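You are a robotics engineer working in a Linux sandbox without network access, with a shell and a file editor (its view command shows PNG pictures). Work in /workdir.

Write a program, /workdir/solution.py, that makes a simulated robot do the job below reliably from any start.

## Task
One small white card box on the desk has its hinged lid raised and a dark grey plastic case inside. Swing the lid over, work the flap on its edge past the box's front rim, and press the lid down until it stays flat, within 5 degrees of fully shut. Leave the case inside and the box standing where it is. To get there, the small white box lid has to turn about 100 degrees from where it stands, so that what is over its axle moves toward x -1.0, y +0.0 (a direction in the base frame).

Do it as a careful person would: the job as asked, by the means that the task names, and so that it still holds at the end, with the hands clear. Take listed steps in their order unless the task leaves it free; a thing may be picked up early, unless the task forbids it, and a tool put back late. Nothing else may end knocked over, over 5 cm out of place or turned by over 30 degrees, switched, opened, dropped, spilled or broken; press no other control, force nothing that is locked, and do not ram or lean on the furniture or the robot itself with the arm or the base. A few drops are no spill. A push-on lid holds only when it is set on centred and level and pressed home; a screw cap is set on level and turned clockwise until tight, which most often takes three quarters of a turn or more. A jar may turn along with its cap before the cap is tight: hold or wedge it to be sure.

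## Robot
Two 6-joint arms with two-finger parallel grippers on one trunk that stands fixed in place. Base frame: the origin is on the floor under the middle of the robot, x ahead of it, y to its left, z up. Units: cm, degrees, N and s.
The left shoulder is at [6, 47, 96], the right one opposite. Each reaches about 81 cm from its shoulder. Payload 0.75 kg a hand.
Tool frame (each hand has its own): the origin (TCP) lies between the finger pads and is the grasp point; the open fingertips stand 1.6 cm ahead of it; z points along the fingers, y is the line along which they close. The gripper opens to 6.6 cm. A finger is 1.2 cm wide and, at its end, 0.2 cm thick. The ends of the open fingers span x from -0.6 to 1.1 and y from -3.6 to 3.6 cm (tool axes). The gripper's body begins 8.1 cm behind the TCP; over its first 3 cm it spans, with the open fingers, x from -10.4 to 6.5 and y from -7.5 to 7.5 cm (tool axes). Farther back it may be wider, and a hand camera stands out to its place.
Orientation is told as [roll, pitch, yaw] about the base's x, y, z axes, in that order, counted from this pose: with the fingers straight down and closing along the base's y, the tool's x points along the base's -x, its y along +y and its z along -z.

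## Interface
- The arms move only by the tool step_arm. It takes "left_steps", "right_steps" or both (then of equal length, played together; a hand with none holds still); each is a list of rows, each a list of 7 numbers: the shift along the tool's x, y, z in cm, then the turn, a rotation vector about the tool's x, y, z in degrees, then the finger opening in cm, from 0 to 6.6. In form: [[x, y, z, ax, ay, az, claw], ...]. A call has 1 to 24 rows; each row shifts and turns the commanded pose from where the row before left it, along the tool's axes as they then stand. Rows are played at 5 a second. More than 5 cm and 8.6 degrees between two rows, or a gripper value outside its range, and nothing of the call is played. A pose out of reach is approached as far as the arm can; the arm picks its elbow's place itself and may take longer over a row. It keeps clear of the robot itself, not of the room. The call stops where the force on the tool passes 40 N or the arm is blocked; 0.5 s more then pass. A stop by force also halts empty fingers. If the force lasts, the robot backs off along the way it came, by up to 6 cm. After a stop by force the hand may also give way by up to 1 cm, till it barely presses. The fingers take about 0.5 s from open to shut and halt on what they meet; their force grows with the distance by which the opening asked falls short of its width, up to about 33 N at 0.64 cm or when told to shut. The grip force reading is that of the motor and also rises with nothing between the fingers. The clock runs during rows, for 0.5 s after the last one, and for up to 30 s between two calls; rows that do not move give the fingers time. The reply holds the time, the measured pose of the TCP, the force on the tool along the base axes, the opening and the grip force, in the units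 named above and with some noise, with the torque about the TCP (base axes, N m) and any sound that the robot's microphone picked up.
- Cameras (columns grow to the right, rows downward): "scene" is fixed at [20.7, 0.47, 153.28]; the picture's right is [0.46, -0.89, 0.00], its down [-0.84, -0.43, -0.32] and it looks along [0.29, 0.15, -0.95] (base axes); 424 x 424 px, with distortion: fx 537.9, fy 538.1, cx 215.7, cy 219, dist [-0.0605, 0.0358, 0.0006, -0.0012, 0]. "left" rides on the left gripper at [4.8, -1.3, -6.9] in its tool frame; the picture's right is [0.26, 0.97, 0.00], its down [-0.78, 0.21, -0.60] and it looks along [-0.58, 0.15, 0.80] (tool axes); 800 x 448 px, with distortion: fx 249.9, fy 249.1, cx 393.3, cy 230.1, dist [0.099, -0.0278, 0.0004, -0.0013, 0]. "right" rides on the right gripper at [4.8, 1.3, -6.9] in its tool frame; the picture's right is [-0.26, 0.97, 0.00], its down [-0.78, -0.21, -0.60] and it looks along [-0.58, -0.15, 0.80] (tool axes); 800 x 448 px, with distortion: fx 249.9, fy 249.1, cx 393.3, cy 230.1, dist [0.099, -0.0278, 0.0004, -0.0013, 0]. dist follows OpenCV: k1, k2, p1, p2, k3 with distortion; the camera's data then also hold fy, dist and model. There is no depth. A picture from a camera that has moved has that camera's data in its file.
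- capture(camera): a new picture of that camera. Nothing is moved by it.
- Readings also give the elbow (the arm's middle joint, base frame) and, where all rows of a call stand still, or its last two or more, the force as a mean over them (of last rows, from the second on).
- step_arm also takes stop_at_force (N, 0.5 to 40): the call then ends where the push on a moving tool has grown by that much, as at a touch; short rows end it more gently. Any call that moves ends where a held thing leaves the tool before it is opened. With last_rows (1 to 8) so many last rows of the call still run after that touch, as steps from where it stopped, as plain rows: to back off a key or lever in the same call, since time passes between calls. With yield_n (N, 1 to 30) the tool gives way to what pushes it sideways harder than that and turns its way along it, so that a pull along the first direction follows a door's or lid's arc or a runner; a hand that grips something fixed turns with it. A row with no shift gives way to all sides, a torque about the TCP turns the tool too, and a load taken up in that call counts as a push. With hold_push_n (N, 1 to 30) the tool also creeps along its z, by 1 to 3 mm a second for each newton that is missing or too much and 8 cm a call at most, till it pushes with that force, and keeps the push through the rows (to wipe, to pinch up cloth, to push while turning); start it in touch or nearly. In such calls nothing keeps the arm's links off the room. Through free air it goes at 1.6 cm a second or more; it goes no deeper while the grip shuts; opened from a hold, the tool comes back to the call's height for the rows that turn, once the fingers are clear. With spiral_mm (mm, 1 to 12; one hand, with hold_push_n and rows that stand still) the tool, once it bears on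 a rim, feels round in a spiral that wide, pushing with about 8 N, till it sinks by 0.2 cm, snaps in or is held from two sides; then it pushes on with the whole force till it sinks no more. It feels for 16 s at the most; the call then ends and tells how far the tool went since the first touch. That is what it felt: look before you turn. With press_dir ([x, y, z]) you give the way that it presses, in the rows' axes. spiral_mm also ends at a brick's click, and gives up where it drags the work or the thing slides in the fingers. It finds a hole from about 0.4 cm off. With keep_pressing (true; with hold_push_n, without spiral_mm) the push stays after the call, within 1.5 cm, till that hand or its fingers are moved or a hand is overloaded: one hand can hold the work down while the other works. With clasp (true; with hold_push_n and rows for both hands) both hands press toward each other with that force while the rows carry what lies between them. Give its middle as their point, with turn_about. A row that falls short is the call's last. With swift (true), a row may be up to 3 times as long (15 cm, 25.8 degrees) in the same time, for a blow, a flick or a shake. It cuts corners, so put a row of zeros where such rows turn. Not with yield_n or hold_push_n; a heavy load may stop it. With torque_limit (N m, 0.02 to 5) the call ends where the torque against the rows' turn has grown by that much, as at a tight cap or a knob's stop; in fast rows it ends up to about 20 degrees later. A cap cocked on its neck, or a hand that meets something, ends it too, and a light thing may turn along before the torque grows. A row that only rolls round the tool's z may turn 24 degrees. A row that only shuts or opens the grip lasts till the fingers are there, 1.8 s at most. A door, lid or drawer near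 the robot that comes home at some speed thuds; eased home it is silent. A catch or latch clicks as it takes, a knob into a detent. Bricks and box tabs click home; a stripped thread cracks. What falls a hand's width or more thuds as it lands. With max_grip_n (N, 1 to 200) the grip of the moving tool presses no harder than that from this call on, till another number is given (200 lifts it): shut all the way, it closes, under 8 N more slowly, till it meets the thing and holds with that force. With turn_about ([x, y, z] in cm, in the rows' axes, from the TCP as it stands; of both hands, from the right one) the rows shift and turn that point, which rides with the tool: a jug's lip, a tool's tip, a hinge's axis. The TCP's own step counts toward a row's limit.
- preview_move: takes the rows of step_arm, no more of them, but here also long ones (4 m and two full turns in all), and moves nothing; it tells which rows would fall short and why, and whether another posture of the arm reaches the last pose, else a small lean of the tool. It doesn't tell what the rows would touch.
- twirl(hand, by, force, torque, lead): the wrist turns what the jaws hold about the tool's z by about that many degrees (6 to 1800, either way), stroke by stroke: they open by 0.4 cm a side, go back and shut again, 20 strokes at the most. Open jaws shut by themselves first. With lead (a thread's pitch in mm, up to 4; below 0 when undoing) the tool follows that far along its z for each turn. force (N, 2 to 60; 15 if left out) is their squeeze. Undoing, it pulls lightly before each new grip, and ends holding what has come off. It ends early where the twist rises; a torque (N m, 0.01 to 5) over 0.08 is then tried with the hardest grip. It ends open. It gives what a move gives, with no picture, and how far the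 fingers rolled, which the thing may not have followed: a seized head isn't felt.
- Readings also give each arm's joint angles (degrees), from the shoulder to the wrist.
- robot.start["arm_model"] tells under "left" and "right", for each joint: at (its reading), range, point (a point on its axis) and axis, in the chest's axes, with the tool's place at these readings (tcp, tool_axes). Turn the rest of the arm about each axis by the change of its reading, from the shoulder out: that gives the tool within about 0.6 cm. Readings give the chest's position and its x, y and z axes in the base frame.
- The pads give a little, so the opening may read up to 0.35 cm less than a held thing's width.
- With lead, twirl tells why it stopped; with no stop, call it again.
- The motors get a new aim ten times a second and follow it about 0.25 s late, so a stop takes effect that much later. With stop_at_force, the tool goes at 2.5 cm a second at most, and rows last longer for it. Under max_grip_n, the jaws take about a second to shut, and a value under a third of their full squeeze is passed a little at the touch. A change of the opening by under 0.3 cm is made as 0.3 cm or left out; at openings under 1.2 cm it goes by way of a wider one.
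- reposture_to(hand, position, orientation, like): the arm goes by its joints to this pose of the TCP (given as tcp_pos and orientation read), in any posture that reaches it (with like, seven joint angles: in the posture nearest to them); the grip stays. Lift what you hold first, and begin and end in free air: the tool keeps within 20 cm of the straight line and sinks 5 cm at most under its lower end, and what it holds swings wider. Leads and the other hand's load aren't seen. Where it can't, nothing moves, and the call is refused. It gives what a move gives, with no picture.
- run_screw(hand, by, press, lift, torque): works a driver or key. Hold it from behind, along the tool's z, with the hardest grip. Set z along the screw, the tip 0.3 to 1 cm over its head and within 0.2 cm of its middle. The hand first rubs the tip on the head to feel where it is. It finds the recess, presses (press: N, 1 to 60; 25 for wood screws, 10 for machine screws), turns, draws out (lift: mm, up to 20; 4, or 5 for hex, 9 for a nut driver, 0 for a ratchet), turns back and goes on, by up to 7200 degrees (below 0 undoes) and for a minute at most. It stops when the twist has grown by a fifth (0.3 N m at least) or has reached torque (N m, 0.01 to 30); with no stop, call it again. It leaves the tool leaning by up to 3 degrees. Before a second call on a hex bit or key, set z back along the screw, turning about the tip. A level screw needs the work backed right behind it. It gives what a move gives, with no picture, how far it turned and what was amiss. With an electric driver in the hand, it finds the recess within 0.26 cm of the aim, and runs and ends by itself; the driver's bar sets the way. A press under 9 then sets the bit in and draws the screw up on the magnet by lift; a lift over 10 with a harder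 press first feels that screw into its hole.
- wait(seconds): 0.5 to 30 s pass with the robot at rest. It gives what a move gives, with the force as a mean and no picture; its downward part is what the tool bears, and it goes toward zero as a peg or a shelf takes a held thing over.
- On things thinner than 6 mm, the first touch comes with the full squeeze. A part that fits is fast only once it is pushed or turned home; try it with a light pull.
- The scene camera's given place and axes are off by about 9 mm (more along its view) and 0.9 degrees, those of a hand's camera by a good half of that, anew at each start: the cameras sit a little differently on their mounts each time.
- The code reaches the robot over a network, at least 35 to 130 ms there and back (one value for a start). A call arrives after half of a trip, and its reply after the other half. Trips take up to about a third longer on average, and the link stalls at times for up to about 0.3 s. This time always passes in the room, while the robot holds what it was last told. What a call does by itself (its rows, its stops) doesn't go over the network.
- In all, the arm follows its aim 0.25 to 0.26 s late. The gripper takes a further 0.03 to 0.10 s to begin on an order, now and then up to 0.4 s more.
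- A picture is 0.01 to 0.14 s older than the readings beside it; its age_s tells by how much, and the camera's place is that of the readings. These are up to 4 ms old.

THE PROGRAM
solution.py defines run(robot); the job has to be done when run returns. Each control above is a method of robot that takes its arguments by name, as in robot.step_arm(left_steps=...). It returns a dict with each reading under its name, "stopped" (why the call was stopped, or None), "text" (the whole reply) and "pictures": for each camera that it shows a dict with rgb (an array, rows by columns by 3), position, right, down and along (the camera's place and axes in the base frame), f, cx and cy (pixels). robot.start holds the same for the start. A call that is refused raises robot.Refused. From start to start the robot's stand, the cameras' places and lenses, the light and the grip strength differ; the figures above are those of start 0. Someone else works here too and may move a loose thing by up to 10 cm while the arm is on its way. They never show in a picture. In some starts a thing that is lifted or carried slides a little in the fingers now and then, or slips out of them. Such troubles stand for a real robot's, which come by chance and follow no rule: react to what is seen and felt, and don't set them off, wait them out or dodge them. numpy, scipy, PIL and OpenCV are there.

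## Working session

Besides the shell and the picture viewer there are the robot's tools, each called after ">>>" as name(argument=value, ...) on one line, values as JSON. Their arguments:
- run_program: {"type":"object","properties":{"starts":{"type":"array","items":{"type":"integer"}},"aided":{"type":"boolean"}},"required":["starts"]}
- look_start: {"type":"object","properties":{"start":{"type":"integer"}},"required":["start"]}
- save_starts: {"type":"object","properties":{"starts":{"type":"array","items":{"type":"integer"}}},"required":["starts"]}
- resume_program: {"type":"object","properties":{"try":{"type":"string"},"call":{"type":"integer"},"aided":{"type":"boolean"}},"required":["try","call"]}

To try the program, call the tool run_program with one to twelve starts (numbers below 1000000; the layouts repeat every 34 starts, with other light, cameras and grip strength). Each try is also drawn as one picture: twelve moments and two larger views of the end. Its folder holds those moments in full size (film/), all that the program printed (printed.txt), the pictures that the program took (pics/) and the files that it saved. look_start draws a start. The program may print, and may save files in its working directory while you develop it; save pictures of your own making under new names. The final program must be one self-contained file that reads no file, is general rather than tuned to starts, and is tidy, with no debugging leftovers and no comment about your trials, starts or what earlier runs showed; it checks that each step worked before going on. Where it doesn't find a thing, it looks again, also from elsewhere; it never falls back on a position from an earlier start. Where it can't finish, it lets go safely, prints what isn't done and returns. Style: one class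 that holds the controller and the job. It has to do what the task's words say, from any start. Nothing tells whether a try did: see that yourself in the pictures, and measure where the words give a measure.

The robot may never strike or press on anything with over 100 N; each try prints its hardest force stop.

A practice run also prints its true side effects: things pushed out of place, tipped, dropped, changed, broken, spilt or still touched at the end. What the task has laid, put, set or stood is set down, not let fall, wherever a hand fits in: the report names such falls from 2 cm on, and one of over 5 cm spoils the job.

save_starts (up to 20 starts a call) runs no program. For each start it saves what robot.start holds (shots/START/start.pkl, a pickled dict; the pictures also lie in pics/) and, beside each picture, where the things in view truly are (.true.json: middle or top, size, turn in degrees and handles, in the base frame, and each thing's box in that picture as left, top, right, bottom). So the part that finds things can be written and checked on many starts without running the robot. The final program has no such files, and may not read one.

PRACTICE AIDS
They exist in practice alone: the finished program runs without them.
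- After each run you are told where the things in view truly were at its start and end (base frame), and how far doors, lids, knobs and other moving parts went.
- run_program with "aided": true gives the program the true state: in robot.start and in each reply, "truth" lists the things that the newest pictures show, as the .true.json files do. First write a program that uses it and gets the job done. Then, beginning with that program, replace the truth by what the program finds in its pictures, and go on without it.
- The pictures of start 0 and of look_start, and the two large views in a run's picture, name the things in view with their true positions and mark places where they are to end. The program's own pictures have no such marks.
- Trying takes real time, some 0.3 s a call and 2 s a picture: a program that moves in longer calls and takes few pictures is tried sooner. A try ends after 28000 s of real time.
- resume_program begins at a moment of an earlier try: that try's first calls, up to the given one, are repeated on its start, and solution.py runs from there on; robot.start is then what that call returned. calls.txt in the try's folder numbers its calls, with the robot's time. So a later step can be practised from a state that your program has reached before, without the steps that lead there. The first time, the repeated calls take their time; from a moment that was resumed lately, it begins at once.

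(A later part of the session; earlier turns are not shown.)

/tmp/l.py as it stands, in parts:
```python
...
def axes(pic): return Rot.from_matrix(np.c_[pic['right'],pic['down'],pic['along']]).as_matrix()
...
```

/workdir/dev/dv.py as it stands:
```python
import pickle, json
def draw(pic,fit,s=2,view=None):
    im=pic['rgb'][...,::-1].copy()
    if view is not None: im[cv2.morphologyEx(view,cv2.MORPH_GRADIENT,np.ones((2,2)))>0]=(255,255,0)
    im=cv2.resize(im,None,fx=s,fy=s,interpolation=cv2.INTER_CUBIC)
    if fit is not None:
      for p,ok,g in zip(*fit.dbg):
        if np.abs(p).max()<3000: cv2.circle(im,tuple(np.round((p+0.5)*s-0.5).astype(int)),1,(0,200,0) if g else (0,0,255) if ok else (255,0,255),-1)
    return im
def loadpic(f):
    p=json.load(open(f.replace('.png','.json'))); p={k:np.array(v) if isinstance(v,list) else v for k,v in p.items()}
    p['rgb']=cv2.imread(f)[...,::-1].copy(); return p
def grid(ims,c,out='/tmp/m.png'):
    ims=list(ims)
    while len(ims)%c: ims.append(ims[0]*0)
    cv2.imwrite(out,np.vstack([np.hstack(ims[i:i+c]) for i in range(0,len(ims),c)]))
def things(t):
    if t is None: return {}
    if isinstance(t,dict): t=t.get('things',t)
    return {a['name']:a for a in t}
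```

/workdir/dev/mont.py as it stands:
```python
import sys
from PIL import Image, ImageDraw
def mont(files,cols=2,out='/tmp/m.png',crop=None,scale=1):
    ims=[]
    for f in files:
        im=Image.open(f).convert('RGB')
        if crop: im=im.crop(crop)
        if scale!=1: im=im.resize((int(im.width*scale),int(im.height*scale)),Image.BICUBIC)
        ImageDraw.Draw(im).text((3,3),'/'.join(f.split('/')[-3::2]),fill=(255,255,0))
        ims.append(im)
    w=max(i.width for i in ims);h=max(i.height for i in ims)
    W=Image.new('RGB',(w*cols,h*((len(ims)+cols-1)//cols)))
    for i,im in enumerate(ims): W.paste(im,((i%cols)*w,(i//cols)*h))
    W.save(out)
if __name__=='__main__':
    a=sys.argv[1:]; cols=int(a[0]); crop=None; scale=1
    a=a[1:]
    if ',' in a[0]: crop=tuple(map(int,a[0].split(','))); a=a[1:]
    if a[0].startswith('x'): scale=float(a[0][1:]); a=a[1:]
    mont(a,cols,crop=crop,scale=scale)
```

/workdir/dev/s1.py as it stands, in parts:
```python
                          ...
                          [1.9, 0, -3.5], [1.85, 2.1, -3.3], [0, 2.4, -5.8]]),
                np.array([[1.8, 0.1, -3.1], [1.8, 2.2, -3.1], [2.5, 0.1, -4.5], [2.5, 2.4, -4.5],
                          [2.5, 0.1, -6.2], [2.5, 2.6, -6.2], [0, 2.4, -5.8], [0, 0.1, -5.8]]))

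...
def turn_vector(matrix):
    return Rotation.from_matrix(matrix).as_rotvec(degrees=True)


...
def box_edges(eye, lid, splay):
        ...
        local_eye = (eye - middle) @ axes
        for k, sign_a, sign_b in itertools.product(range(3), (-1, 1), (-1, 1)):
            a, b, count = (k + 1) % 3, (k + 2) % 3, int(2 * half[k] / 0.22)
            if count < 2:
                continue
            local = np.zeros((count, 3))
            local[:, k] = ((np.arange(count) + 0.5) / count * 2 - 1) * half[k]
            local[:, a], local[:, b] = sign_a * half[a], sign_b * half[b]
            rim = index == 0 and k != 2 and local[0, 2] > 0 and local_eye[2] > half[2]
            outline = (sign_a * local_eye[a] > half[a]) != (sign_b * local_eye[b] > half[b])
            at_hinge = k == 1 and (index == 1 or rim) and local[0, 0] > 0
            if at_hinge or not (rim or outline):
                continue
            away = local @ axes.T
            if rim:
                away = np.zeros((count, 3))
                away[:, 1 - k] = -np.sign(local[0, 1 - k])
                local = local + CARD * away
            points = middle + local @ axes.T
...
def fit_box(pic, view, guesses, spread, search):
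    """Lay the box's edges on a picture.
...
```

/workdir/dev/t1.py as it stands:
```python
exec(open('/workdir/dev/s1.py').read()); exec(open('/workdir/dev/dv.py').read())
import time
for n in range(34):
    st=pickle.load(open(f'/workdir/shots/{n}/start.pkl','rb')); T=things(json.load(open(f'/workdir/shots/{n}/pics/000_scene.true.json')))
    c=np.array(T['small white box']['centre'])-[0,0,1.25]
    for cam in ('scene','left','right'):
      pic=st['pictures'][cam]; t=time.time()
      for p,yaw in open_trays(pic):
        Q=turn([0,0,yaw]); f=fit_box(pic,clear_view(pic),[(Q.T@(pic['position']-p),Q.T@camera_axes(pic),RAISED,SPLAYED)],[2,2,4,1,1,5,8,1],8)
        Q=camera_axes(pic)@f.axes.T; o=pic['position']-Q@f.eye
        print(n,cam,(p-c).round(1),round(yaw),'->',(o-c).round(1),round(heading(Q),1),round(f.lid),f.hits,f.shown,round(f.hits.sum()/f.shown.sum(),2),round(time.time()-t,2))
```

>>> run_program(starts=[2], aided=true)

```text
start 2: the program ran to its end; ended at 68 s after 86 calls; force stops 0; side effects: box case was pushed out of place; box case lid is still touched; box case flap is still touched; box case lid does not stay where it was left; picture: runs/013_start2/film.png
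truly, at the start (base frame, cm): small white box lid middle [49.0, 1.1, 76.4], turned to 99.6 degrees (shut 0.0, open 150.0); small white box tuck flap middle [49.1, 1.1, 79.5], turned to -36.6 degrees (shut -40.0, open 20.0); board case middle [45.5, 1.0, 72.0], turned -90.0 degrees; small white box middle [45.4, 1.0, 71.9], turned -90.0 degrees; brown camera box middle [50.5, 0.1, 73.0], turned -91.0 degrees; brown camera box lid middle [52.0, 0.1, 73.0], turned to -0.0 degrees (shut 0.0, open 150.0); right ear cup middle [61.7, -1.9, 75.6], turned to 0.0 degrees (shut 0.0, open 25.0); right speaker grille middle [76.1, 23.3, 84.9], turned -91.0 degrees; headphones middle [64.6, -8.9, 74.4], turned -90.0 degrees; desk crank middle [35.7, 4.6, 60.2], turned to -0.0 degrees (shut 0.0, open 14400.0); computer mouse middle [40.8, 30.5, 59.0], turned -77.0 degrees; left ear cup middle [67.5, -1.9, 75.6], turned to -0.0 degrees (shut 0.0, open -25.0)
truly, at the end (base frame, cm): small white box lid middle [41.6, -1.4, 77.2], turned to 44.6 degrees (shut 0.0, open 150.0); small white box tuck flap middle [38.5, -1.6, 77.5], turned to -40.0 degrees (shut -40.0, open 20.0); board case middle [42.3, -1.5, 73.6], turned -87.0 degrees; small white box middle [42.6, -1.7, 73.7], turned -87.0 degrees; brown camera box middle [50.5, 0.1, 73.0], turned -91.0 degrees; brown camera box lid middle [52.0, 0.1, 73.0], turned to -0.0 degrees (shut 0.0, open 150.0); desk crank middle [35.7, 4.6, 60.2], turned to -0.0 degrees (shut 0.0, open 14400.0); right ear cup middle [61.7, -1.9, 75.6], turned to 0.0 degrees (shut 0.0, open 25.0); left ear cup middle [67.5, -1.9, 75.6], turned to -0.0 degrees (shut 0.0, open -25.0); headphones middle [64.6, -8.9, 74.4], turned -90.0 degrees;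 computer mouse middle [40.8, 30.5, 59.0], turned -77.0 degrees; mouse mat middle [43.9, 30.4, 56.9], turned -90.0 degrees; headphone pouch middle [69.5, -4.2, 71.2], turned -90.0 degrees; right speaker grille middle [76.1, 23.3, 84.9], turned -91.0 degrees; right key middle [34.6, 42.0, 59.3], slid to -0.0 (shut 0.0, open 0.4); right speaker middle [84.8, 23.2, 83.6], turned -91.0 degrees
truly, parts that move: small white box lid turns from 0 (shut) to 150 (open) degrees: 99.6 at the start, 3.4 to 99.6 on the way, 44.6 at the end; small white box tuck flap turns from -40 (shut) to 20 (open) degrees: -36.6 at the start, -40 to 3 on the way, -40 at the end; brown camera box lid turns from 0 (shut) to 150 (open) degrees: -0 at the start, -0 to -0 on the way, -0 at the end; right ear cup turns from 0 (shut) to 25 (open) degrees: 0 at the start, 0 to 0 on the way, 0 at the end; desk crank turns from 0 (shut) to 14400 (open) degrees: -0 at the start, -0 to -0 on the way, -0 at the end; left ear cup turns from 0 (shut) to -25 (open) degrees: -0 at the start, -0 to -0 on the way, -0 at the end; right key slides from 0 (shut) to 4 (open) mm: -0 at the start, -0 to -0 on the way, -0 at the end; down key slides from 0 (shut) to 4 (open) mm: -0 at the start, -0 to -0 on the way, -0 at the end
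-88.0 lid 9.3 splay 36.7
t=55.3 r -> [-2.3  0.   3.2] err [0.04 0.03 0.04] F [-8.2, -14.0, 8.8]  
  look#39 l ok  lid 3.8 splay -3 [60 50  0] [64 61  1] tip [3.87 3.58 1.52] d [0.   0.04 0.03] skew [ 1.  -0.7  1. ] TRUE [45.6, 1.0, 71.9] -88.0 lid 3.7 splay 39.6
  look#40 r BAD lid 4.5 splay -3 [26  3  0] [33 35  0] tip [-1.49  0.91  4.3 ] d [0. 0. 0.] skew [ 1.  -0.   1.4] TRUE [45.6, 1.0, 71.9] -88.0 lid 3.7 splay 39.6
t=56.6 r -> [-2.3  0.   2.9] err [0.01 0.16 0.25] F [-7.1, -11.6, 8.6]  
  look#41 l ok  lid 3.5 splay -3 [61 52  0] [63 62  0] tip [3.87 3.6  1.56] d [0.01 0.03 0.01] skew [ 1.1 -0.5  0.7] TRUE [45.6, 1.0, 71.9] -88.0 lid 3.5 splay 40.0
  look#42 r BAD lid 3.9 splay -3 [28 32  0] [33 35  0] tip [-1.53  1.04  4.21] d [0. 0. 0.] skew [ 1.  -0.   1.4] TRUE [45.6, 1.0, 71.9] -88.0 lid 3.5 splay 40.0
t=58.1 r -> [-2.3  0.   2.7] err [0.06 0.21 0.45] F [-4.9, -10.1, 9.8]  
  look#43 l ok  lid 3.5 splay -3 [61 50  0] [63 62  0] tip [3.88 3.61 1.6 ] d [-0.02  0.02  0.01] skew [ 1.2 -0.5  0.5] TRUE [45.6, 1.0, 71.9] -88.0 lid 3.4 splay 40.0
  look#44 r BAD lid 4.0 splay -3 [28 32  0] [33 35  0] tip [-1.48  1.09  4.22] d [0. 0. 0.] skew [ 1.  -0.   1.4] TRUE [45.6, 1.0, 71.9] -88.0 lid 3.4 splay 40.0
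t=60.0 r -> [-2.3  0.   2.5] err [0.14 0.33 0.6 ] F [-7.7, -13.5, 12.4]  
  look#45 l ok  lid 3.5 splay -3 [60 51  0] [63 63  0] tip [3.85 3.57 1.64] d [-0.03 -0.02  0.02] skew [ 1.2 -0.4  0.4] TRUE [45.6, 1.1, 71.9] -88.0 lid 3.4 splay 40.0
  look#46 r BAD lid 3.8 splay -3 [29 33  0] [32 35  0] tip [-1.4   1.22  4.17] d [0. 0. 0.] skew [ 1.  -0.   1.4] TRUE [45.6, 1.1, 71.9] -88.0 lid 3.4 splay 40.0
t=61.9 r -> [-2.3  0.   2.3] err [0.15 0.35 0.66] F [1.7, 4.3, 10.5]  
  look#47 l ok  lid 3.5 splay -3 [60 52  0] [63 64  0] tip [3.83 3.53 1.68] d [-0.02 -0.02  0.  ] skew [ 1.1 -0.4  0.5] TRUE [45.6, 1.1, 71.9] -88.0 lid 3.5 splay 40.0
  look#48 r BAD lid 3.9 splay -3 [28 32  0] [32 35  0] tip [-1.4   1.24  4.04] d [0. 0. 0.] skew [ 1.  -0.   1.4] TRUE [45.6, 1.1, 71.9] -88.0 lid 3.5 splay 40.0
t=64.6 r -> [-6 -2  7] err [-0.07 -0.02  0.12] F [8.9, 15.2, -9.7]  
  look#49 r BAD lid 3.3 splay -3 [18  1  0] [48 34  1] tip [-5.31 -1.13  8.18] d [0. 0. 0.] skew [ 1.  -0.   1.4] TRUE [42.6, -1.7, 73.7] -88.0 lid 43.6 splay 40.0
t=67.7 l -> [-2  8  5] err [ 0.08 -0.07  0.16] F [14.0, -8.7, -9.2]  
  look#50 l BAD lid 4.2 splay -2 [1 1 0] [101  24   1] tip [-1.92  7.93  5.16] d [0. 0. 0.] skew [ 1.1 -0.4  0.5] TRUE [42.6, -1.7, 73.7] -87.0 lid 44.6 splay 40.0
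```

```bash
cd /workdir; cut -c1-210 runs/013_start2/printed.txt
```

```text
[44.6  0.2 72.1] 0.9847056109378918 TRUE [45.4, 1.0, 71.9] -90.0 lid 99.6 splay 36.6
t=4.8 r -> [-9 -3 12] err [-0.03  0.03  0.01] F [1.2, 3.7, 5.4]  
   fingers [ 8. 18. 18.  8. 20. 19.] [ 4.66  1.27 -6.28]
t=6.5 r -> [-8.  -3.5  7. ] err [-0.02  0.08 -0.05] F [2.5, 2.7, 3.9]  
  look#2 r ok  lid 100.0 splay 35 [174  59  40] [188  59  41] tip [-8.63 -4.66  8.26] d [-0.61 -1.24  1.3 ] skew [ 1.1  0.3 -0.6] TRUE [45.4, 1.0, 71.9] -90.0 lid 99.6 splay 36.6
t=10.4 l -> [-3 16 12] err [-0.05  0.08 -0.05] F [1.3, -1.7, 5.5]  
   fingers [ 8. 16. 18.  4. 20. 20.] [ 4.83 -1.72 -6.79]
t=12.3 l -> [ 0. 10.  7.] err [-0.01  0.06 -0.05] F [-11.8, 6.5, 4.9]  
  look#4 l ok  lid 102.2 splay 37 [100  33  13] [147  61  44] tip [-0.68  9.87  8.16] d [-0.67 -0.2   1.2 ] skew [ 5.7 -0.3 -1.6] TRUE [45.4, 1.0, 71.9] -90.0 lid 99.6 splay 36.6
t=15.5 l -> [5.  8.  6.5] err [-0.1  -0.08 -0.07] F [-15.8, 8.0, 4.2]  
  look#5 l ok  lid 100.0 splay 37 [102  25   0] [147  25   0] tip [4.81 8.36 7.05] d [-0.09  0.44  0.61] skew [ 5.1  0.1 -2.2] TRUE [45.4, 1.0, 71.9] -90.0 lid 99.6 splay 36.6
t=17.7 l -> [6.3 3.  7.7] err [ 0.03  0.06 -0.07] F [-20.8, 13.0, 4.2]  
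t=21.9 l -> [-0.96  3.    5.88] err [ 0.08  0.14 -0.32] F [16.7, -10.9, -7.5]  
  look#6 l BAD lid 32.1 splay 35 [29 26 39] [82 29 41] tip [-0.88  2.77  5.88] d [0. 0. 0.] skew [ 5.1  0.1 -2.2] TRUE [45.4, 1.0, 71.9] -90.0 lid 33.6 splay 36.8
  look#7 r ok  lid 33.9 splay 34 [171  58  23] [179  71  45] tip [-8.7  -4.91  7.92] d [ 0.02 -0.03 -0.  ] skew [ 1.   0.2 -0.6] TRUE [45.4, 1.0, 71.9] -90.0 lid 33.6 splay 36.9
t=24.3 l -> [-1.75  3.    4.44] err [ 0.06 -0.01 -0.03] F [4.2, -0.9, 5.0]  
  look#8 l ok  lid 15.6 splay 41 [42 26 39] [100  26  43] tip [-1.53  2.34  5.15] d [ 0.16 -0.28  0.42] skew [ 4.9  0.1 -1.9] TRUE [45.4, 1.0, 71.9] -90.0 lid 16.7 splay 36.9
t=26.6 l -> [4.4 6.  1.5] err [ 0.   -0.08  0.13] F [-13.4, 9.9, 7.3]  
  look#9 l ok  lid 16.8 splay 43 [103  18   5] [111  60  23] tip [4.36 5.57 1.09] d [-0.05 -0.34 -0.54] skew [ 3.   0.8 -4.9] TRUE [45.4, 1.0, 71.9] -90.0 lid 16.2 splay 36.9
t=28.0 l -> [4.3 3.9 1.4] err [-0.04 -0.05  0.07] F [-16.5, 11.4, 6.5]  
  look#10 l ok  lid 16.3 splay 44 [95 57  2] [100  70  13] tip [4.33 3.62 1.48] d [ 0.07 -0.24  0.01] skew [ 1.8  0.2 -2.3] TRUE [45.4, 1.0, 71.9] -90.0 lid 16.2 splay 36.9
t=29.1 l -> [3.9 3.9 1.4] err [ 0.02  0.06 -0.34] F [18.2, -12.1, -10.9]  
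  look#11 l ok  lid 16.3 splay 47 [94 55  2] [98 59 15] tip [4.01 3.76 1.02] d [ 0.09 -0.19 -0.04] skew [ 1.4 -0.2 -0.4] TRUE [45.3, 1.1, 71.9] -89.0 lid 16.2 splay 36.9
  look#12 r ok  lid 16.2 splay 42 [156  52  39] [160  58  44] tip [-8.71 -4.78  7.83] d [-0.    0.2  -0.01] skew [ 1.  -0.   0.6] TRUE [45.3, 1.1, 71.9] -89.0 lid 16.2 splay 36.9
t=33.0 r -> [-5.5  0.5  5.5] err [ 0.1  -0.06  0.05] F [-5.0, -11.7, 6.7]  
  look#13 r ok  lid 16.3 splay 41 [72 30 36] [74 31 36] tip [-4.61  1.3   6.61] d [ 0.04 -0.03 -0.  ] skew [0.9 0.1 0.8] TRUE [45.3, 1.1, 71.9] -89.0 lid 16.1 splay 36.9
t=34.6 r -> [-4.01  3.1   4.25] err [ 0.01 -0.11 -0.07] F [-7.4, -18.0, 6.6]  
  look#14 r ok  lid 16.3 splay 39 [55 31 26] [55 31 26] tip [-3.22  3.95  5.15] d [ 0.04  0.07 -0.1 ] skew [1.  0.1 0.7] TRUE [45.3, 1.1, 71.9] -89.0 lid 16.1 splay 36.9
  look#15 l ok  lid 16.2 splay 44 [92 31  1] [96 60 14] tip [3.99 3.7  1.1 ] d [ 0.02 -0.07 -0.03] skew [ 1.3 -0.4  0.1] TRUE [45.3, 1.1, 71.9] -89.0 lid 16.1 splay 36.9
t=36.1 r -> [-3.13  3.1   4.1 ] err [-0.02  0.07 -0.01] F [-8.2, -16.2, 5.5]  
  look#16 r BAD lid 16.3 splay 41 [30 29 20] [30 31 20] tip [-2.39  4.06  5.14] d [0. 0. 0.] skew [1.  0.1 0.7] TRUE [45.3, 1.1, 71.9] -89.0 lid 16.1 splay 36.9
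t=37.4 r -> [-2.98  3.1   3.89] err [0.   0.09 0.02] F [-8.9, -16.3, 8.0]  
  look#17 r BAD lid 16.0 splay 30 [30 28 20] [30 31 20] tip [-2.22  4.08  4.97] d [0. 0. 0.] skew [1.  0.1 0.7] TRUE [45.3, 1.1, 71.9] -89.0 lid 15.8 splay 32.0
    P [-2.98  3.19  3.91]
  look#18 l ok  lid 15.8 splay 48 [91 55  2] [96 62 13] tip [3.98 3.67 1.15] d [-0.   -0.02 -0.01] skew [ 1.2 -0.5  0.1] TRUE [45.3, 1.1, 71.9] -89.0 lid 15.8 splay 32.0
t=38.7 r -> [-2.88  3.1   3.79] err [-0.03 -0.    0.02] F [-2.3, 0.5, 4.2]  
  look#19 r BAD lid 14.9 splay 23 [29 31 19] [29 31 20] tip [-2.15  3.99  4.87] d [0. 0. 0.] skew [1.  0.1 0.7] TRUE [45.4, 1.1, 71.9] -89.0 lid 14.8 splay 27.1
    P [-2.9   3.1   3.81]
  look#20 l ok  lid 14.7 splay 52 [89 57  1] [94 63 12] tip [3.95 3.67 1.18] d [-0.05  0.01 -0.  ] skew [ 1.2 -0.6  0.1] TRUE [45.4, 1.1, 71.9] -89.0 lid 14.7 splay 27.1
t=40.0 r -> [-2.75  3.1   3.72] err [-0.04  0.01 -0.05] F [-7.0, -12.0, 7.0]  
  look#21 r BAD lid 13.7 splay 13 [28 31 20] [28 32 20] tip [-2.04  4.01  4.73] d [0. 0. 0.] skew [1.  0.1 0.7] TRUE [45.4, 1.1, 72.0] -89.0 lid 13.6 splay 14.5
    P [-2.79  3.11  3.67]
  look#22 l ok  lid 13.6 splay 57 [84 61  1] [92 65 10] tip [3.94 3.64 1.19] d [-0.02 -0.02 -0.02] skew [ 1.1 -0.7  0.2] TRUE [45.4, 1.1, 72.0] -89.0 lid 13.6 splay 14.2
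t=41.3 r -> [-2.66  3.1   3.69] err [-0.01  0.    0.01] F [-6.5, -10.8, 5.4]  
  look#23 r ok  lid 13.6 splay 8 [46 29 21] [49 32 21] tip [-2.01  3.98  4.83] d [-0.09 -0.02  0.07] skew [ 1.1 -0.3  0.5] TRUE [45.4, 1.1, 72.0] -89.0 lid 13.1 splay 10.2
    P [-2.77  3.08  3.77]
  look#24 l ok  lid 13.1 splay 9 [86 58  2] [91 61 17] tip [3.93 3.65 1.22] d [0.   0.03 0.  ] skew [ 1.2 -0.7  0.4] TRUE [45.4, 1.1, 72.0] -89.0 lid 13.1 splay 10.3
t=42.7 r -> [-2.68  3.1   3.57] err [-0.1  -0.07 -0.06] F [-9.2, -15.9, 8.1]  
  look#25 r BAD lid 11.2 splay 8 [28 31  1] [28 32  1] tip [-2.03  3.93  4.56] d [0. 0. 0.] skew [ 1.1 -0.3  0.5] TRUE [45.5, 1.0, 72.0] -88.0 lid 10.6 splay 10.2
    P [-2.78  3.03  3.51]
  look#26 l BAD lid 15.0 splay 9 [71  3  3] [94 58 17] tip [3.96 3.65 1.25] d [0. 0. 0.] skew [ 1.2 -0.7  0.4] TRUE [45.5, 1.0, 72.0] -88.0 lid 10.6 splay 10.4
t=44.2 r -> [-2.72  3.1   3.26] err [-0.06 -0.11 -0.1 ] F [-7.8, -17.1, 8.4]  
  look#27 r BAD lid 10.1 splay 3 [27 32 21] [27 32 21] tip [-2.02  3.89  4.22] d [0. 0. 0.] skew [ 1.1 -0.3  0.5] TRUE [45.6, 1.0, 72.0] -88.0 lid 9.6 splay 5.8
    P [-2.78  2.99  3.17]
  look#28 l ok  lid 9.6 splay 4 [66 58  3] [71 61  3] tip [3.88 3.64 1.28] d [-0.11 -0.03 -0.01] skew [ 1.  -0.6  1.3] TRUE [45.6, 1.0, 72.0] -88.0 lid 9.6 splay 5.5
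t=45.5 r -> [-2.74  3.1   3.06] err [ 0.02 -0.06 -0.01] F [-6.5, -12.4, 8.1]  
  look#29 r ok  lid 10.1 splay -3 [40 31 21] [46 32 21] tip [-2.03  4.1   3.99] d [-0.08  0.17 -0.11] skew [ 1.  -0.   1.4] TRUE [45.6, 1.0, 72.0] -88.0 lid 9.8 splay -3.0
    P [-2.8   3.22  2.94]
  look#30 l ok  lid 9.7 splay -5 [65 59  2] [72 61  3] tip [3.87 3.61 1.3 ] d [-0.02 -0.02 -0.  ] skew [ 1.  -0.7  1.4] TRUE [45.6, 1.0, 71.9] -88.0 lid 9.8 splay -2.5
t=46.8 r -> [-2.75  3.1   2.91] err [-0.11 -0.02 -0.26] F [5.5, 18.2, -8.2]  
  look#31 r BAD lid 9.9 splay -2 [28 32 23] [30 33 23] tip [-2.09  3.97  3.7 ] d [0. 0. 0.] skew [ 1.  -0.   1.4] TRUE [45.6, 1.0, 71.9] -88.0 lid 9.7 splay -0.7
    P [-2.86  3.08  2.65]
  look#32 l ok  lid 9.7 splay -3 [68 55  2] [72 61  3] tip [3.86 3.59 1.32] d [-0.01 -0.01 -0.01] skew [ 0.9 -0.8  1.5] TRUE [45.6, 1.0, 71.9] -88.0 lid 9.7 splay -0.7
t=48.1 r -> [-2.75  3.1   2.8 ] err [-0.1  -0.03 -0.16] F [6.6, 15.4, -8.5]  
  look#33 r BAD lid 9.7 splay -2 [29 32 23] [30 33 23] tip [-2.08  3.96  3.7 ] d [0. 0. 0.] skew [ 1.  -0.   1.4] TRUE [45.6, 1.0, 71.9] -88.0 lid 9.8 splay -0.7
    P [-2.85  3.07  2.65]
  look#34 l ok  lid 9.7 splay -3 [66 57  3] [72 61  3] tip [3.86 3.58 1.35] d [-0.    0.   -0.01] skew [ 0.9 -0.8  1.7] TRUE [45.6, 1.0, 71.9] -88.0 lid 9.8 splay -0.7
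t=50.0 r -> [-3.65  3.07  2.65] err [-0.05 -0.1  -0.45] F [9.4, 17.6, -12.4]  
  look#35 r BAD lid 9.7 splay 37 [28 30  5] [30 31  5] tip [-2.93  3.87  3.24] d [0. 0. 0.] skew [ 1.  -0.   1.4] TRUE [45.6, 1.0, 71.9] -88.0 lid 9.3 splay 36.7
  look#36 l ok  lid 9.3 splay -3 [68 42  0] [72 63  3] tip [3.85 3.58 1.39] d [-0.01  0.02  0.  ] skew [ 0.9 -0.8  1.4] TRUE [45.6, 1.0, 71.9] -88.0 lid 9.3 splay 36.7
t=51.9 r -> [-4.5  0.   5. ] err [-0.07  0.05 -0.08] F [7.6, 16.9, -10.4]  
  look#37 r BAD lid 9.6 splay 37 [34 31  5] [34 31  6] tip [-3.8   0.94  5.97] d [0. 0. 0.] skew [ 1.  -0.   1.4] TRUE [45.6, 1.0, 71.9] -88.0 lid 9.3 splay 36.7
t=53.2 r -> [-2.3  0.   4.5] err [ 0.02 -0.01  0.06] F [-9.2, -14.3, 6.4]  
  look#38 r BAD lid 9.9 splay -2 [30 17  0] [30 33 23] tip [-1.52  0.88  5.62] d [0. 0. 0.] skew [ 1.  -0.   1.4] TRUE [45.6, 1.0, 71.9] -88.0 lid 9.3 splay 36.7
t=55.3 r -> [-2.3  0.   3.2] err [0.04 0.03 0.04] F [-8.2, -14.0, 8.8]  
  look#39 l ok  lid 3.8 splay -3 [60 50  0] [64 61  1] tip [3.87 3.58 1.52] d [0.   0.04 0.03] skew [ 1.  -0.7  1. ] TRUE [45.6, 1.0, 71.9] -88.0 lid 3.7 splay 39.6
  look#40 r BAD lid 4.5 splay -3 [26  3  0] [33 35  0] tip [-1.49  0.91  4.3 ] d [0. 0. 0.] skew [ 1.  -0.   1.4] TRUE [45.6, 1.0, 71.9] -88.0 lid 3.7 splay 39.6
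t=56.6 r -> [-2.3  0.   2.9] err [0.01 0.16 0.25] F [-7.1, -11.6, 8.6]  
  look#41 l ok  lid 3.5 splay -3 [61 52  0] [63 62  0] tip [3.87 3.6  1.56] d [0.01 0.03 0.01] skew [ 1.1 -0.5  0.7] TRUE [45.6, 1.0, 71.9] -88.0 lid 3.5 splay 40.0
  look#42 r BAD lid 3.9 splay -3 [28 32  0] [33 35  0] tip [-1.53  1.04  4.21] d [0. 0. 0.] skew [ 1.  -0.   1.4] TRUE [45.6, 1.0, 71.9] -88.0 lid 3.5 splay 40.0
t=58.1 r -> [-2.3  0.   2.7] err [0.06 0.21 0.45] F [-4.9, -10.1, 9.8]  
  look#43 l ok  lid 3.5 splay -3 [61 50  0] [63 62  0] tip [3.88 3.61 1.6 ] d [-0.02  0.02  0.01] skew [ 1.2 -0.5  0.5] TRUE [45.6, 1.0, 71.9] -88.0 lid 3.4 splay 40.0
  look#44 r BAD lid 4.0 splay -3 [28 32  0] [33 35  0] tip [-1.48  1.09  4.22] d [0. 0. 0.] skew [ 1.  -0.   1.4] TRUE [45.6, 1.0, 71.9] -88.0 lid 3.4 splay 40.0
t=60.0 r -> [-2.3  0.   2.5] err [0.14 0.33 0.6 ] F [-7.7, -13.5, 12.4]  
  look#45 l ok  lid 3.5 splay -3 [60 51  0] [63 63  0] tip [3.85 3.57 1.64] d [-0.03 -0.02  0.02] skew [ 1.2 -0.4  0.4] TRUE [45.6, 1.1, 71.9] -88.0 lid 3.4 splay 40.0
  look#46 r BAD lid 3.8 splay -3 [29 33  0] [32 35  0] tip [-1.4   1.22  4.17] d [0. 0. 0.] skew [ 1.  -0.   1.4] TRUE [45.6, 1.1, 71.9] -88.0 lid 3.4 splay 40.0
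t=61.9 r -> [-2.3  0.   2.3] err [0.15 0.35 0.66] F [1.7, 4.3, 10.5]  
  look#47 l ok  lid 3.5 splay -3 [60 52  0] [63 64  0] tip [3.83 3.53 1.68] d [-0.02 -0.02  0.  ] skew [ 1.1 -0.4  0.5] TRUE [45.6, 1.1, 71.9] -88.0 lid 3.5 splay 40.0
  look#48 r BAD lid 3.9 splay -3 [28 32  0] [32 35  0] tip [-1.4   1.24  4.04] d [0. 0. 0.] skew [ 1.  -0.   1.4] TRUE [45.6, 1.1, 71.9] -88.0 lid 3.5 splay 40.0
t=64.6 r -> [-6 -2  7] err [-0.07 -0.02  0.12] F [8.9, 15.2, -9.7]  
  look#49 r BAD lid 3.3 splay -3 [18  1  0] [48 34  1] tip [-5.31 -1.13  8.18] d [0. 0. 0.] skew [ 1.  -0.   1.4] TRUE [42.6, -1.7, 73.7] -88.0 lid 43.6 splay 40.0
t=67.7 l -> [-2  8  5] err [ 0.08 -0.07  0.16] F [14.0, -8.7, -9.2]  
  look#50 l BAD lid 4.2 splay -2 [1 1 0] [101  24   1] tip [-1.92  7.93  5.16] d [0. 0. 0.] skew [ 1.1 -0.4  0.5] TRUE [42.6, -1.7, 73.7] -87.0 lid 44.6 splay 40.0
```

View /workdir/runs/013_start2/film.png

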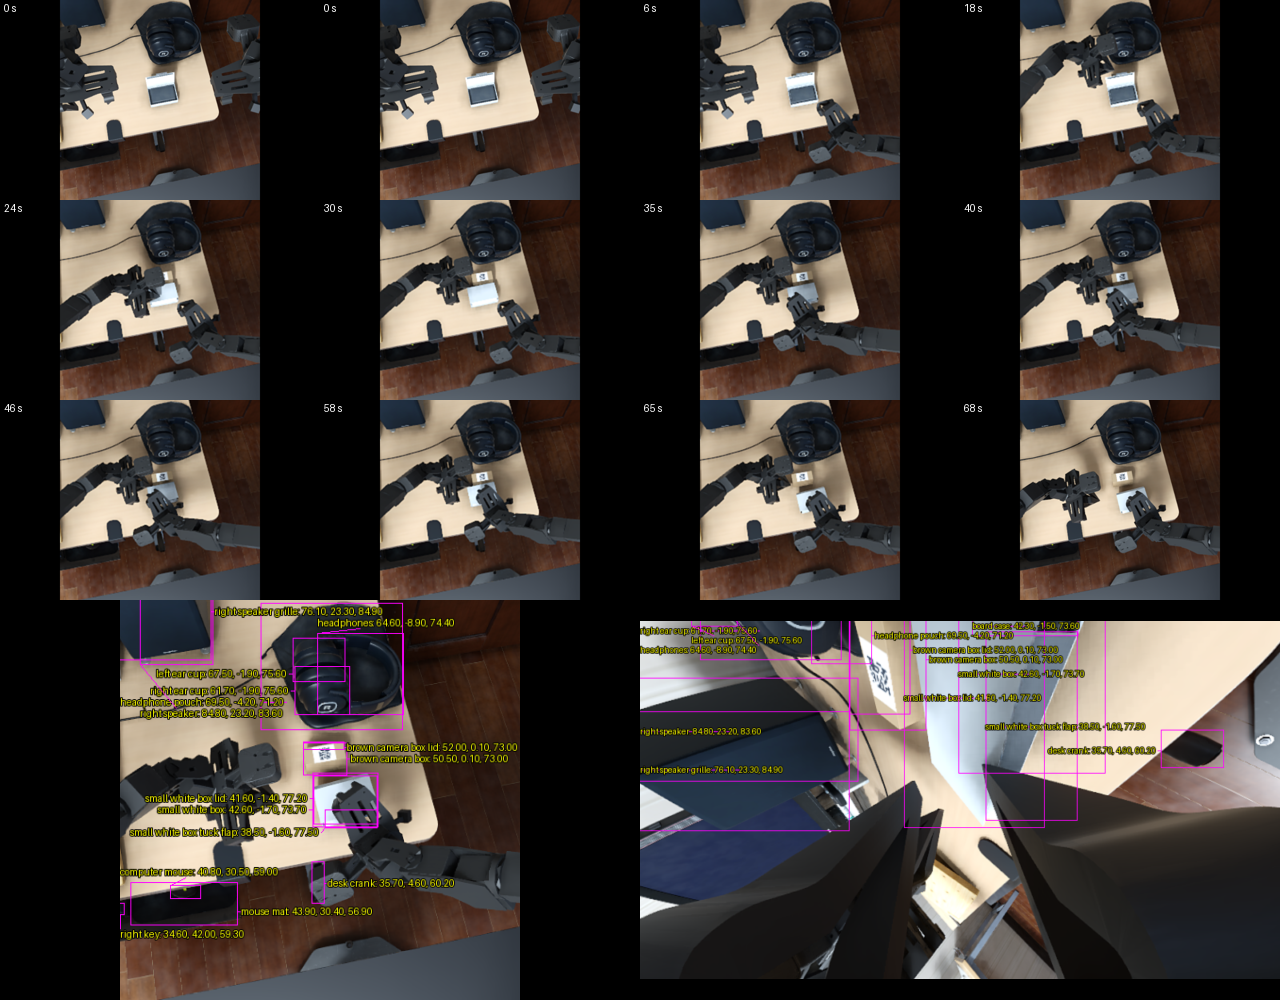

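```bash
cd /workdir; python3 dev/mont.py 2 300,0,1300,620 x0.95 runs/013_start2/fit_{004,006,011,030,029,049}.jpg; cp /tmp/m.png /tmp/m2.png
```

```text
(no output)
```

View /tmp/m2.png

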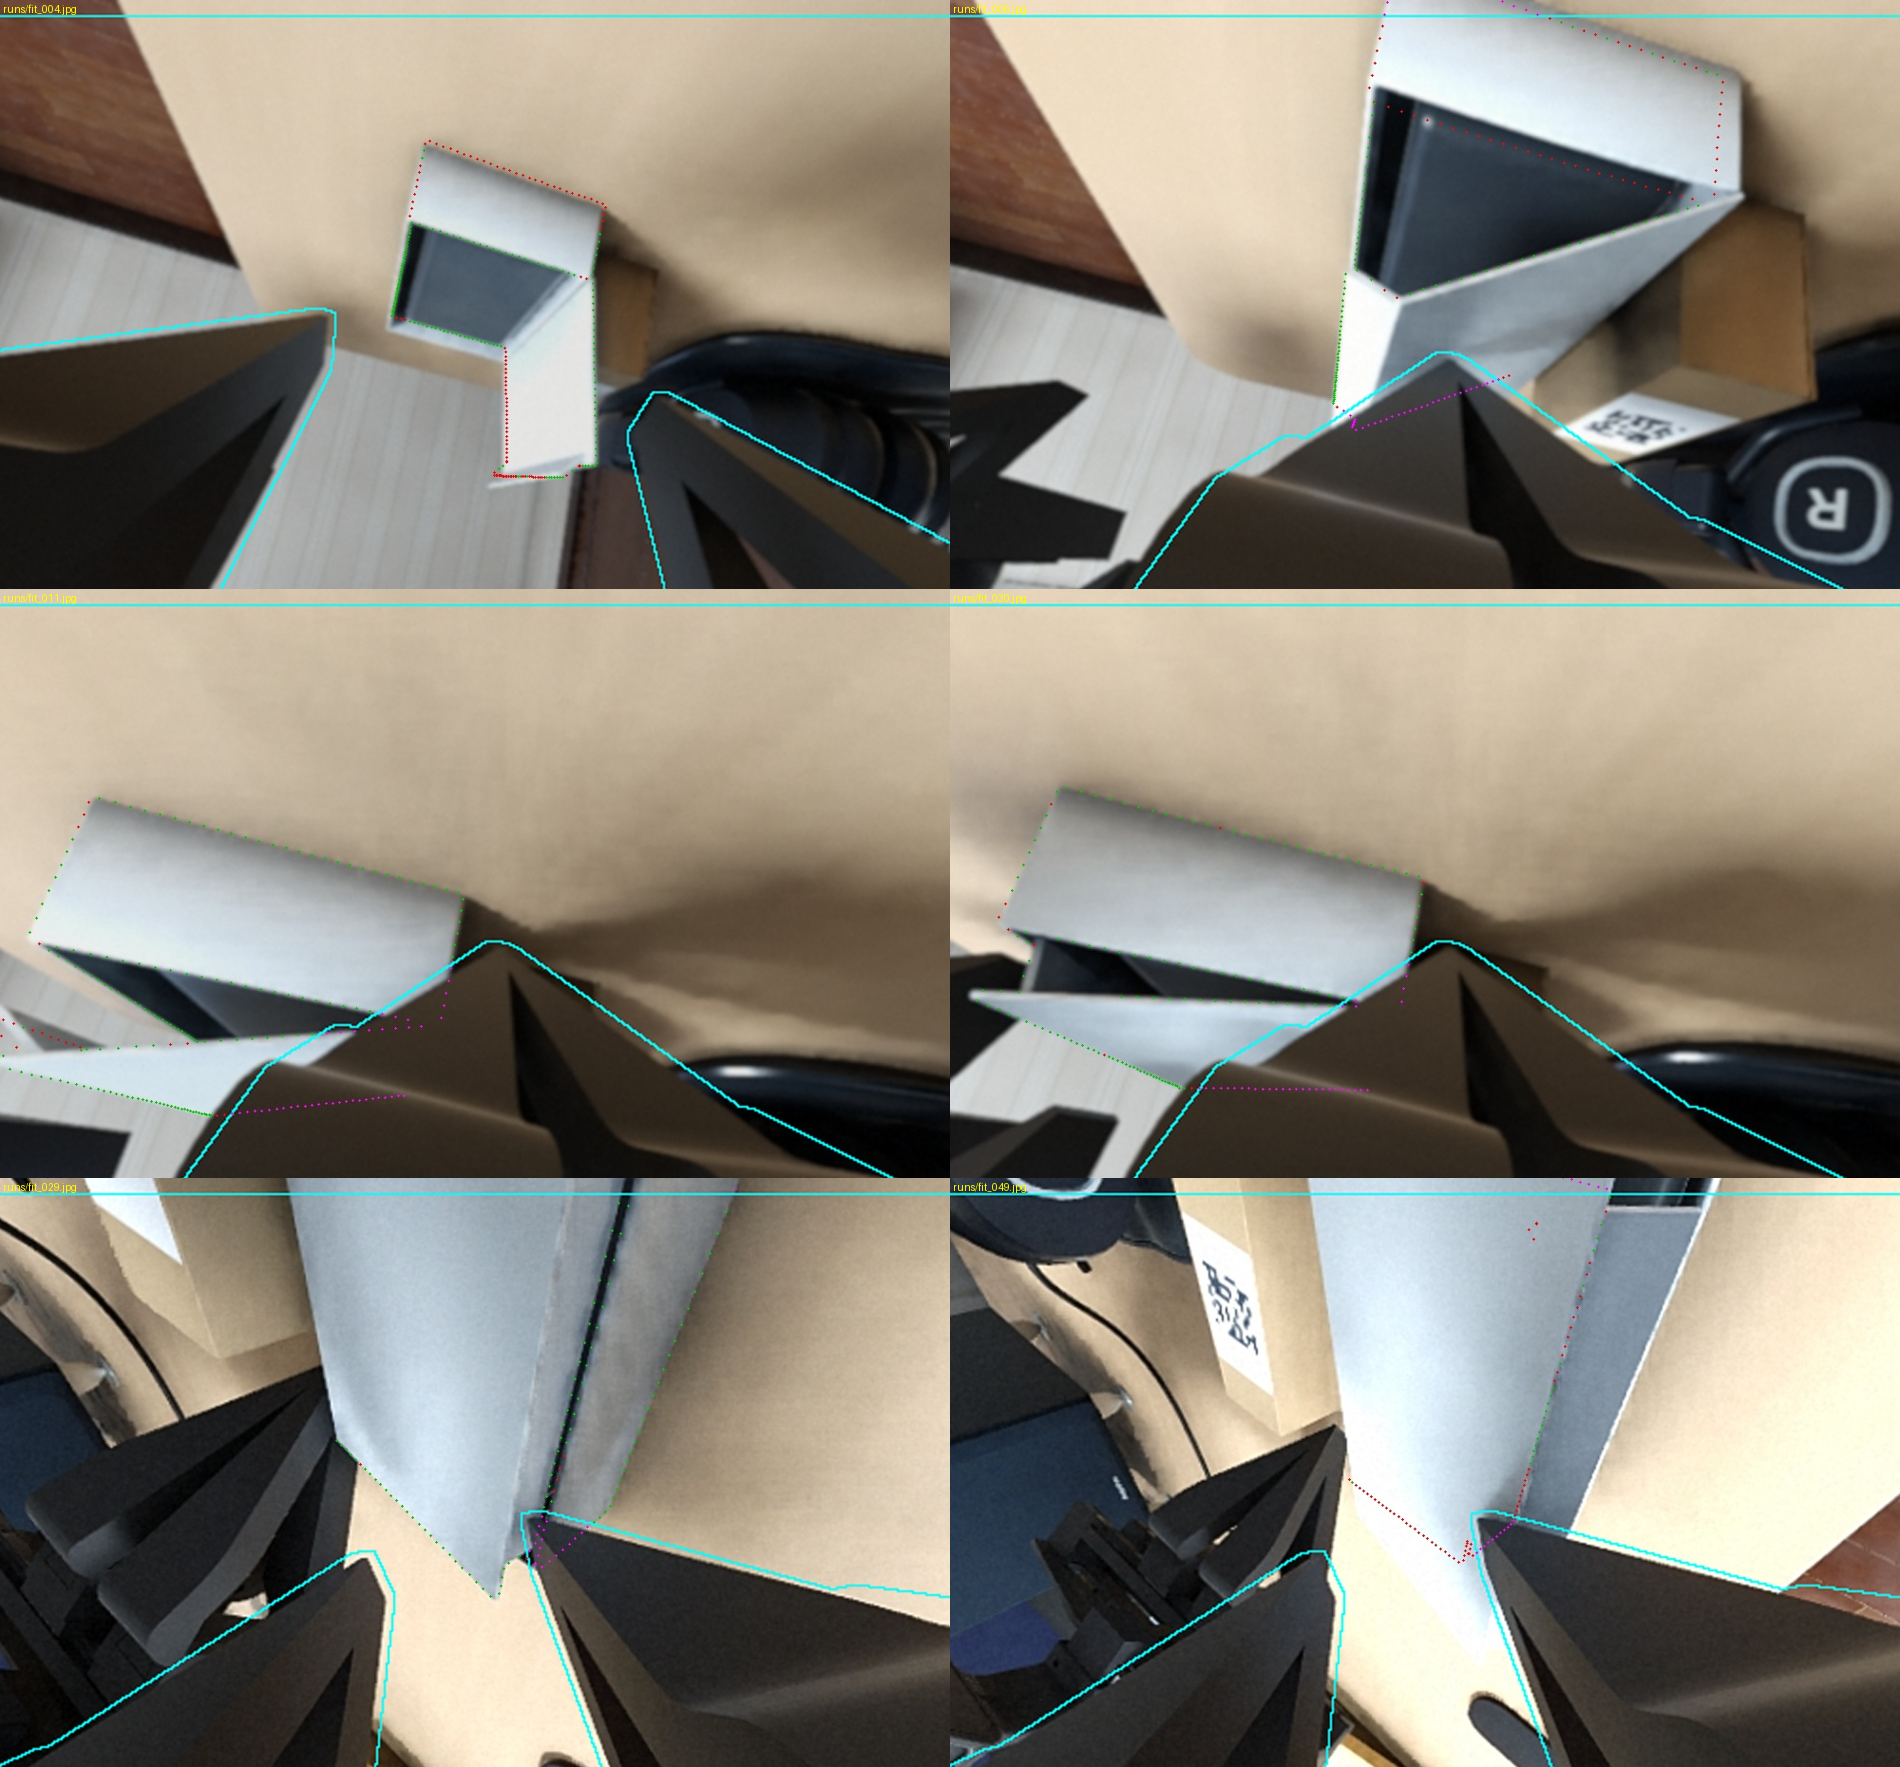

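```bash
cd /workdir; python3 - <<'EOF'
s=open('dev/s1.py').read()
s=s.replace("""            rim = index == 0 and k != 2 and local[0, 2] > 0 and local_eye[2] > half[2]
""","""            # A rim stands out against the dark inside, unless the wall's inner face shows.
            rim = (index == 0 and k != 2 and local[0, 2] > 0 and local_eye[2] > half[2]
                   and half[1 - k] - local_eye[1 - k] * np.sign(local[0, 1 - k]) < 0.3 * (local_eye[2] - half[2]))
""")
s=s.replace("at_hinge = k == 1 and (index == 1 or rim) and local[0, 0] > 0","at_hinge = k == 1 and local[0, 0] > 0 and (index == 1 or (index == 0 and local[0, 2] > 0))")
s=s.replace("[[1.8, 0.1, -3.1], [1.8, 2.2, -3.1], [2.5, 0.1, -4.5], [2.5, 2.4, -4.5],\n                          [2.5, 0.1, -6.2], [2.5, 2.6, -6.2]","[[1.8, 0.1, -3.1], [1.8, 2.4, -3.1], [2.5, 0.1, -4.4], [2.5, 2.7, -4.4],\n                          [2.5, 0.1, -6.2], [2.5, 2.7, -6.2]")
open('dev/s1.py','w').write(s)
EOF
cat > dev/rp.py <<'EOF'
exec(open('/workdir/dev/s1.py').read()); exec(open('/workdir/dev/dv.py').read())
import sys,time
ims=[]
for fn in sys.argv[1:]:
    pic,view,guesses,spread,search,T=pickle.load(open(fn,'rb')); view=view.astype(np.float32); t=time.time()
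    f=fit_box(pic,view,guesses,spread,search)
    print(fn,f.hits,f.shown,f.eye.round(2),turn_vector(f.axes@guesses[len(guesses)//2][1].T).round(1),round(f.lid,1),round(f.splay),T.get('small white box lid',{}).get('now'),T.get('small white box tuck flap',{}).get('now'),round(time.time()-t,2))
    ims.append(draw(pic,f,2,view)[:640,300:1260])
grid(ims[:6],2)
EOF
python3 dev/rp.py runs/013_start2/fit_00{1,3}.pkl; python3 dev/t1.py | grep scene | awk '{print $0}' | cut -c1-150 | head -40
```

```text
runs/013_start2/fit_001.pkl [178.  59.  40.] [188.  59.  41.] [-12.46 -11.31  13.01] [-1.  -0.3  1.6] 100.1 36 99.6 -36.6 0.36
runs/013_start2/fit_003.pkl [132.  64.  41.] [147.  64.  43.] [-2.79 18.16 11.63] [-0.8  0.2  2.6] 99.3 35 99.6 -36.6 0.3
0 scene [-13.4   1.  -12.6] -90 -> [-13.8   1.  -12.9] -84.0 100 [23.  0.  0.] [138.  80.  40.] 0.09 0.09
0 scene [-1.2 -0.1  2.7] 1 -> [-0.4  0.1  1.2] 0.9 99 [161.  81.   0.] [188.  97.   0.] 0.85 0.16
1 scene [1.2 0.8 0.7] 0 -> [ 2.2  1.2 -0.8] -0.1 101 [174.  90.   0.] [188.  97.   0.] 0.93 0.09
2 scene [-1.1 -0.7  1.7] 1 -> [-0.8 -0.8  1.3] 1.1 100 [141.  93.   0.] [188.  97.   0.] 0.82 0.09
3 scene [-1.1  0.8 -2.9] 1 -> [-1.4  0.7 -1.6] 0.6 100 [180.  96.   0.] [188.  97.   0.] 0.97 0.09
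4 scene [-0.1  0.6  2.5] 0 -> [0.4 0.6 1.5] 1.8 101 [146.  90.   0.] [160.  97.   0.] 0.92 0.09
5 scene [-0.4 -1.4 -0.4] 0 -> [ 0.4 -1.2 -1.6] -0.3 101 [182.  88.   0.] [188.  97.   0.] 0.95 0.09
6 scene [-0.8  0.7  1.6] 1 -> [ 0.   0.9 -0.1] 0.8 100 [181.  89.   0.] [188.  97.   0.] 0.95 0.09
7 scene [0.2 0.4 1.4] 1 -> [ 0.5  0.5 -1.8] 1.0 98 [150.  97.   0.] [160.  97.   0.] 0.96 0.08
8 scene [ 1.   0.1 -5.8] 1 -> [-0.3  0.5 -2.4] 0.3 96 [168.  89.   0.] [188.  97.   0.] 0.9 0.09
9 scene [ 0.5 -0.2 -3.3] 0 -> [ 0.8 -0.3 -3.2] -0.5 101 [150.  95.   0.] [188.  97.   0.] 0.86 0.09
10 scene [ 0.9  0.5 -2.9] 0 -> [ 0.6  0.6 -1.1] 0.0 100 [159.  88.   0.] [188.  97.   0.] 0.87 0.09
11 scene [-1.6 -1.3  2.1] -2 -> [-0.6 -1.1  0.6] -1.5 100 [176.  91.   0.] [188.  97.   0.] 0.94 0.09
12 scene [-0.4  0.1  4.3] 1 -> [-0.  -0.7  2.2] 0.4 100 [167.  92.   3.] [188.  93.   4.] 0.92 0.09
13 scene [ 1.1 -1.1 -2.8] 0 -> [ 0.5 -0.9 -0.6] 0.1 100 [158.  97.   0.] [188.  97.   0.] 0.89 0.09
14 scene [ 0.3 -0.  -0.6] 0 -> [ 0.4 -0.1 -0. ] 0.6 100 [157.  80.   0.] [188.  97.   0.] 0.83 0.09
15 scene [-0.2  0.4  0.6] -1 -> [0.2 0.5 0.4] -0.8 100 [150.  95.   0.] [160.  97.   0.] 0.95 0.09
16 scene [ 0.6  0.3 -2.6] 0 -> [ 0.   0.6 -0.2] 0.8 101 [155.  97.   0.] [188.  97.   0.] 0.88 0.09
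16 scene [  6.3  -1.4 -15.3] 0 -> [ 1.6  0.1 -4.5] 0.7 105 [168.  68.   0.] [188.  97.   0.] 0.83 0.15
17 scene [ 1.3 -0.1 -1. ] 1 -> [ 1.2 -0.1 -0. ] 1.1 101 [158.  97.   0.] [188.  97.   0.] 0.89 0.09
18 scene [-0.5  0.9  3.3] 0 -> [0.5 0.7 0.9] 0.5 100 [140.  93.   0.] [188.  97.   0.] 0.82 0.09
19 scene [-0.6  0.2  4.4] 1 -> [-0.3  0.4  0.6] 0.4 99 [157.  96.   0.] [160.  97.   0.] 0.98 0.08
20 scene [-0.4 -0.   1.9] -1 -> [ 0.2 -0.2  0.9] 0.3 100 [133.  88.   0.] [160.  97.   0.] 0.86 0.09
21 scene [ 0.1 -0.1 -0.1] 0 -> [ 0.2 -0.1  0.6] 0.1 100 [151.  95.   0.] [188.  97.   0.] 0.86 0.09
22 scene [-0.2  1.2  2.1] 1 -> [0.2 1.1 0.8] 0.8 99 [158.  97.   0.] [188.  97.   0.] 0.89 0.09
23 scene [-1.7  0.4  4.8] 0 -> [-0.3  0.7  0.4] 0.0 100 [144.  91.   0.] [160.  97.   0.] 0.91 0.08
24 scene [0.7 0.3 2.2] 0 -> [1.6 0.9 0.4] 0.4 99 [159.  77.   0.] [188.  96.   2.] 0.83 0.09
25 scene [-0.9  1.6 -1.4] 1 -> [-0.4  1.5 -2.2] 0.5 100 [139.  86.   0.] [160.  97.   0.] 0.88 0.09
26 scene [-1.2  0.9  3.1] 0 -> [-0.1  1.5  0.5] 0.1 101 [180.  80.   0.] [188.  97.   0.] 0.91 0.09
27 scene [-0.3 -0.4  1.7] 1 -> [ 0.2 -0.6  1.4] 0.3 100 [130.  96.   0.] [160.  97.   0.] 0.88 0.09
28 scene [-0.7 -0.3  3.8] 1 -> [ 0.5  0.1 -0.2] 0.5 100 [174.  89.   0.] [188.  97.   0.] 0.92 0.09
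29 scene [-0.2 -0.2  0.2] 0 -> [ 0.5 -0.4 -0.9] -0.3 100 [155.  90.   0.] [188.  97.   0.] 0.86 0.09
30 scene [-13.7   1.6 -18.1] 89 -> [-13.7   2.4 -18.1] 90.0 101 [69.  0.  0.] [188.  91.   4.] 0.24 0.1
30 scene [-1.5 -0.5  0.6] 0 -> [-1.2 -0.5  0.3] 0.6 101 [153.  84.   0.] [160.  97.   0.] 0.92 0.16
31 scene [ 0.3 -0.8 -1.5] 0 -> [-0.5 -0.8  0.8] 0.3 100 [154.  71.   0.] [160.  97.   0.] 0.88 0.1
32 scene [-1.2  0.2 -0.2] 1 -> [-0.9 -0.  -0.5] 0.4 101 [159.  88.   0.] [188.  97.   0.] 0.87 0.11
33 scene [ 1.5  2.  -1.1] 0 -> [0.9 2.  0.7] 0.8 100 [129.  96.   0.] [160.  97.   0.] 0.88 0.1
```

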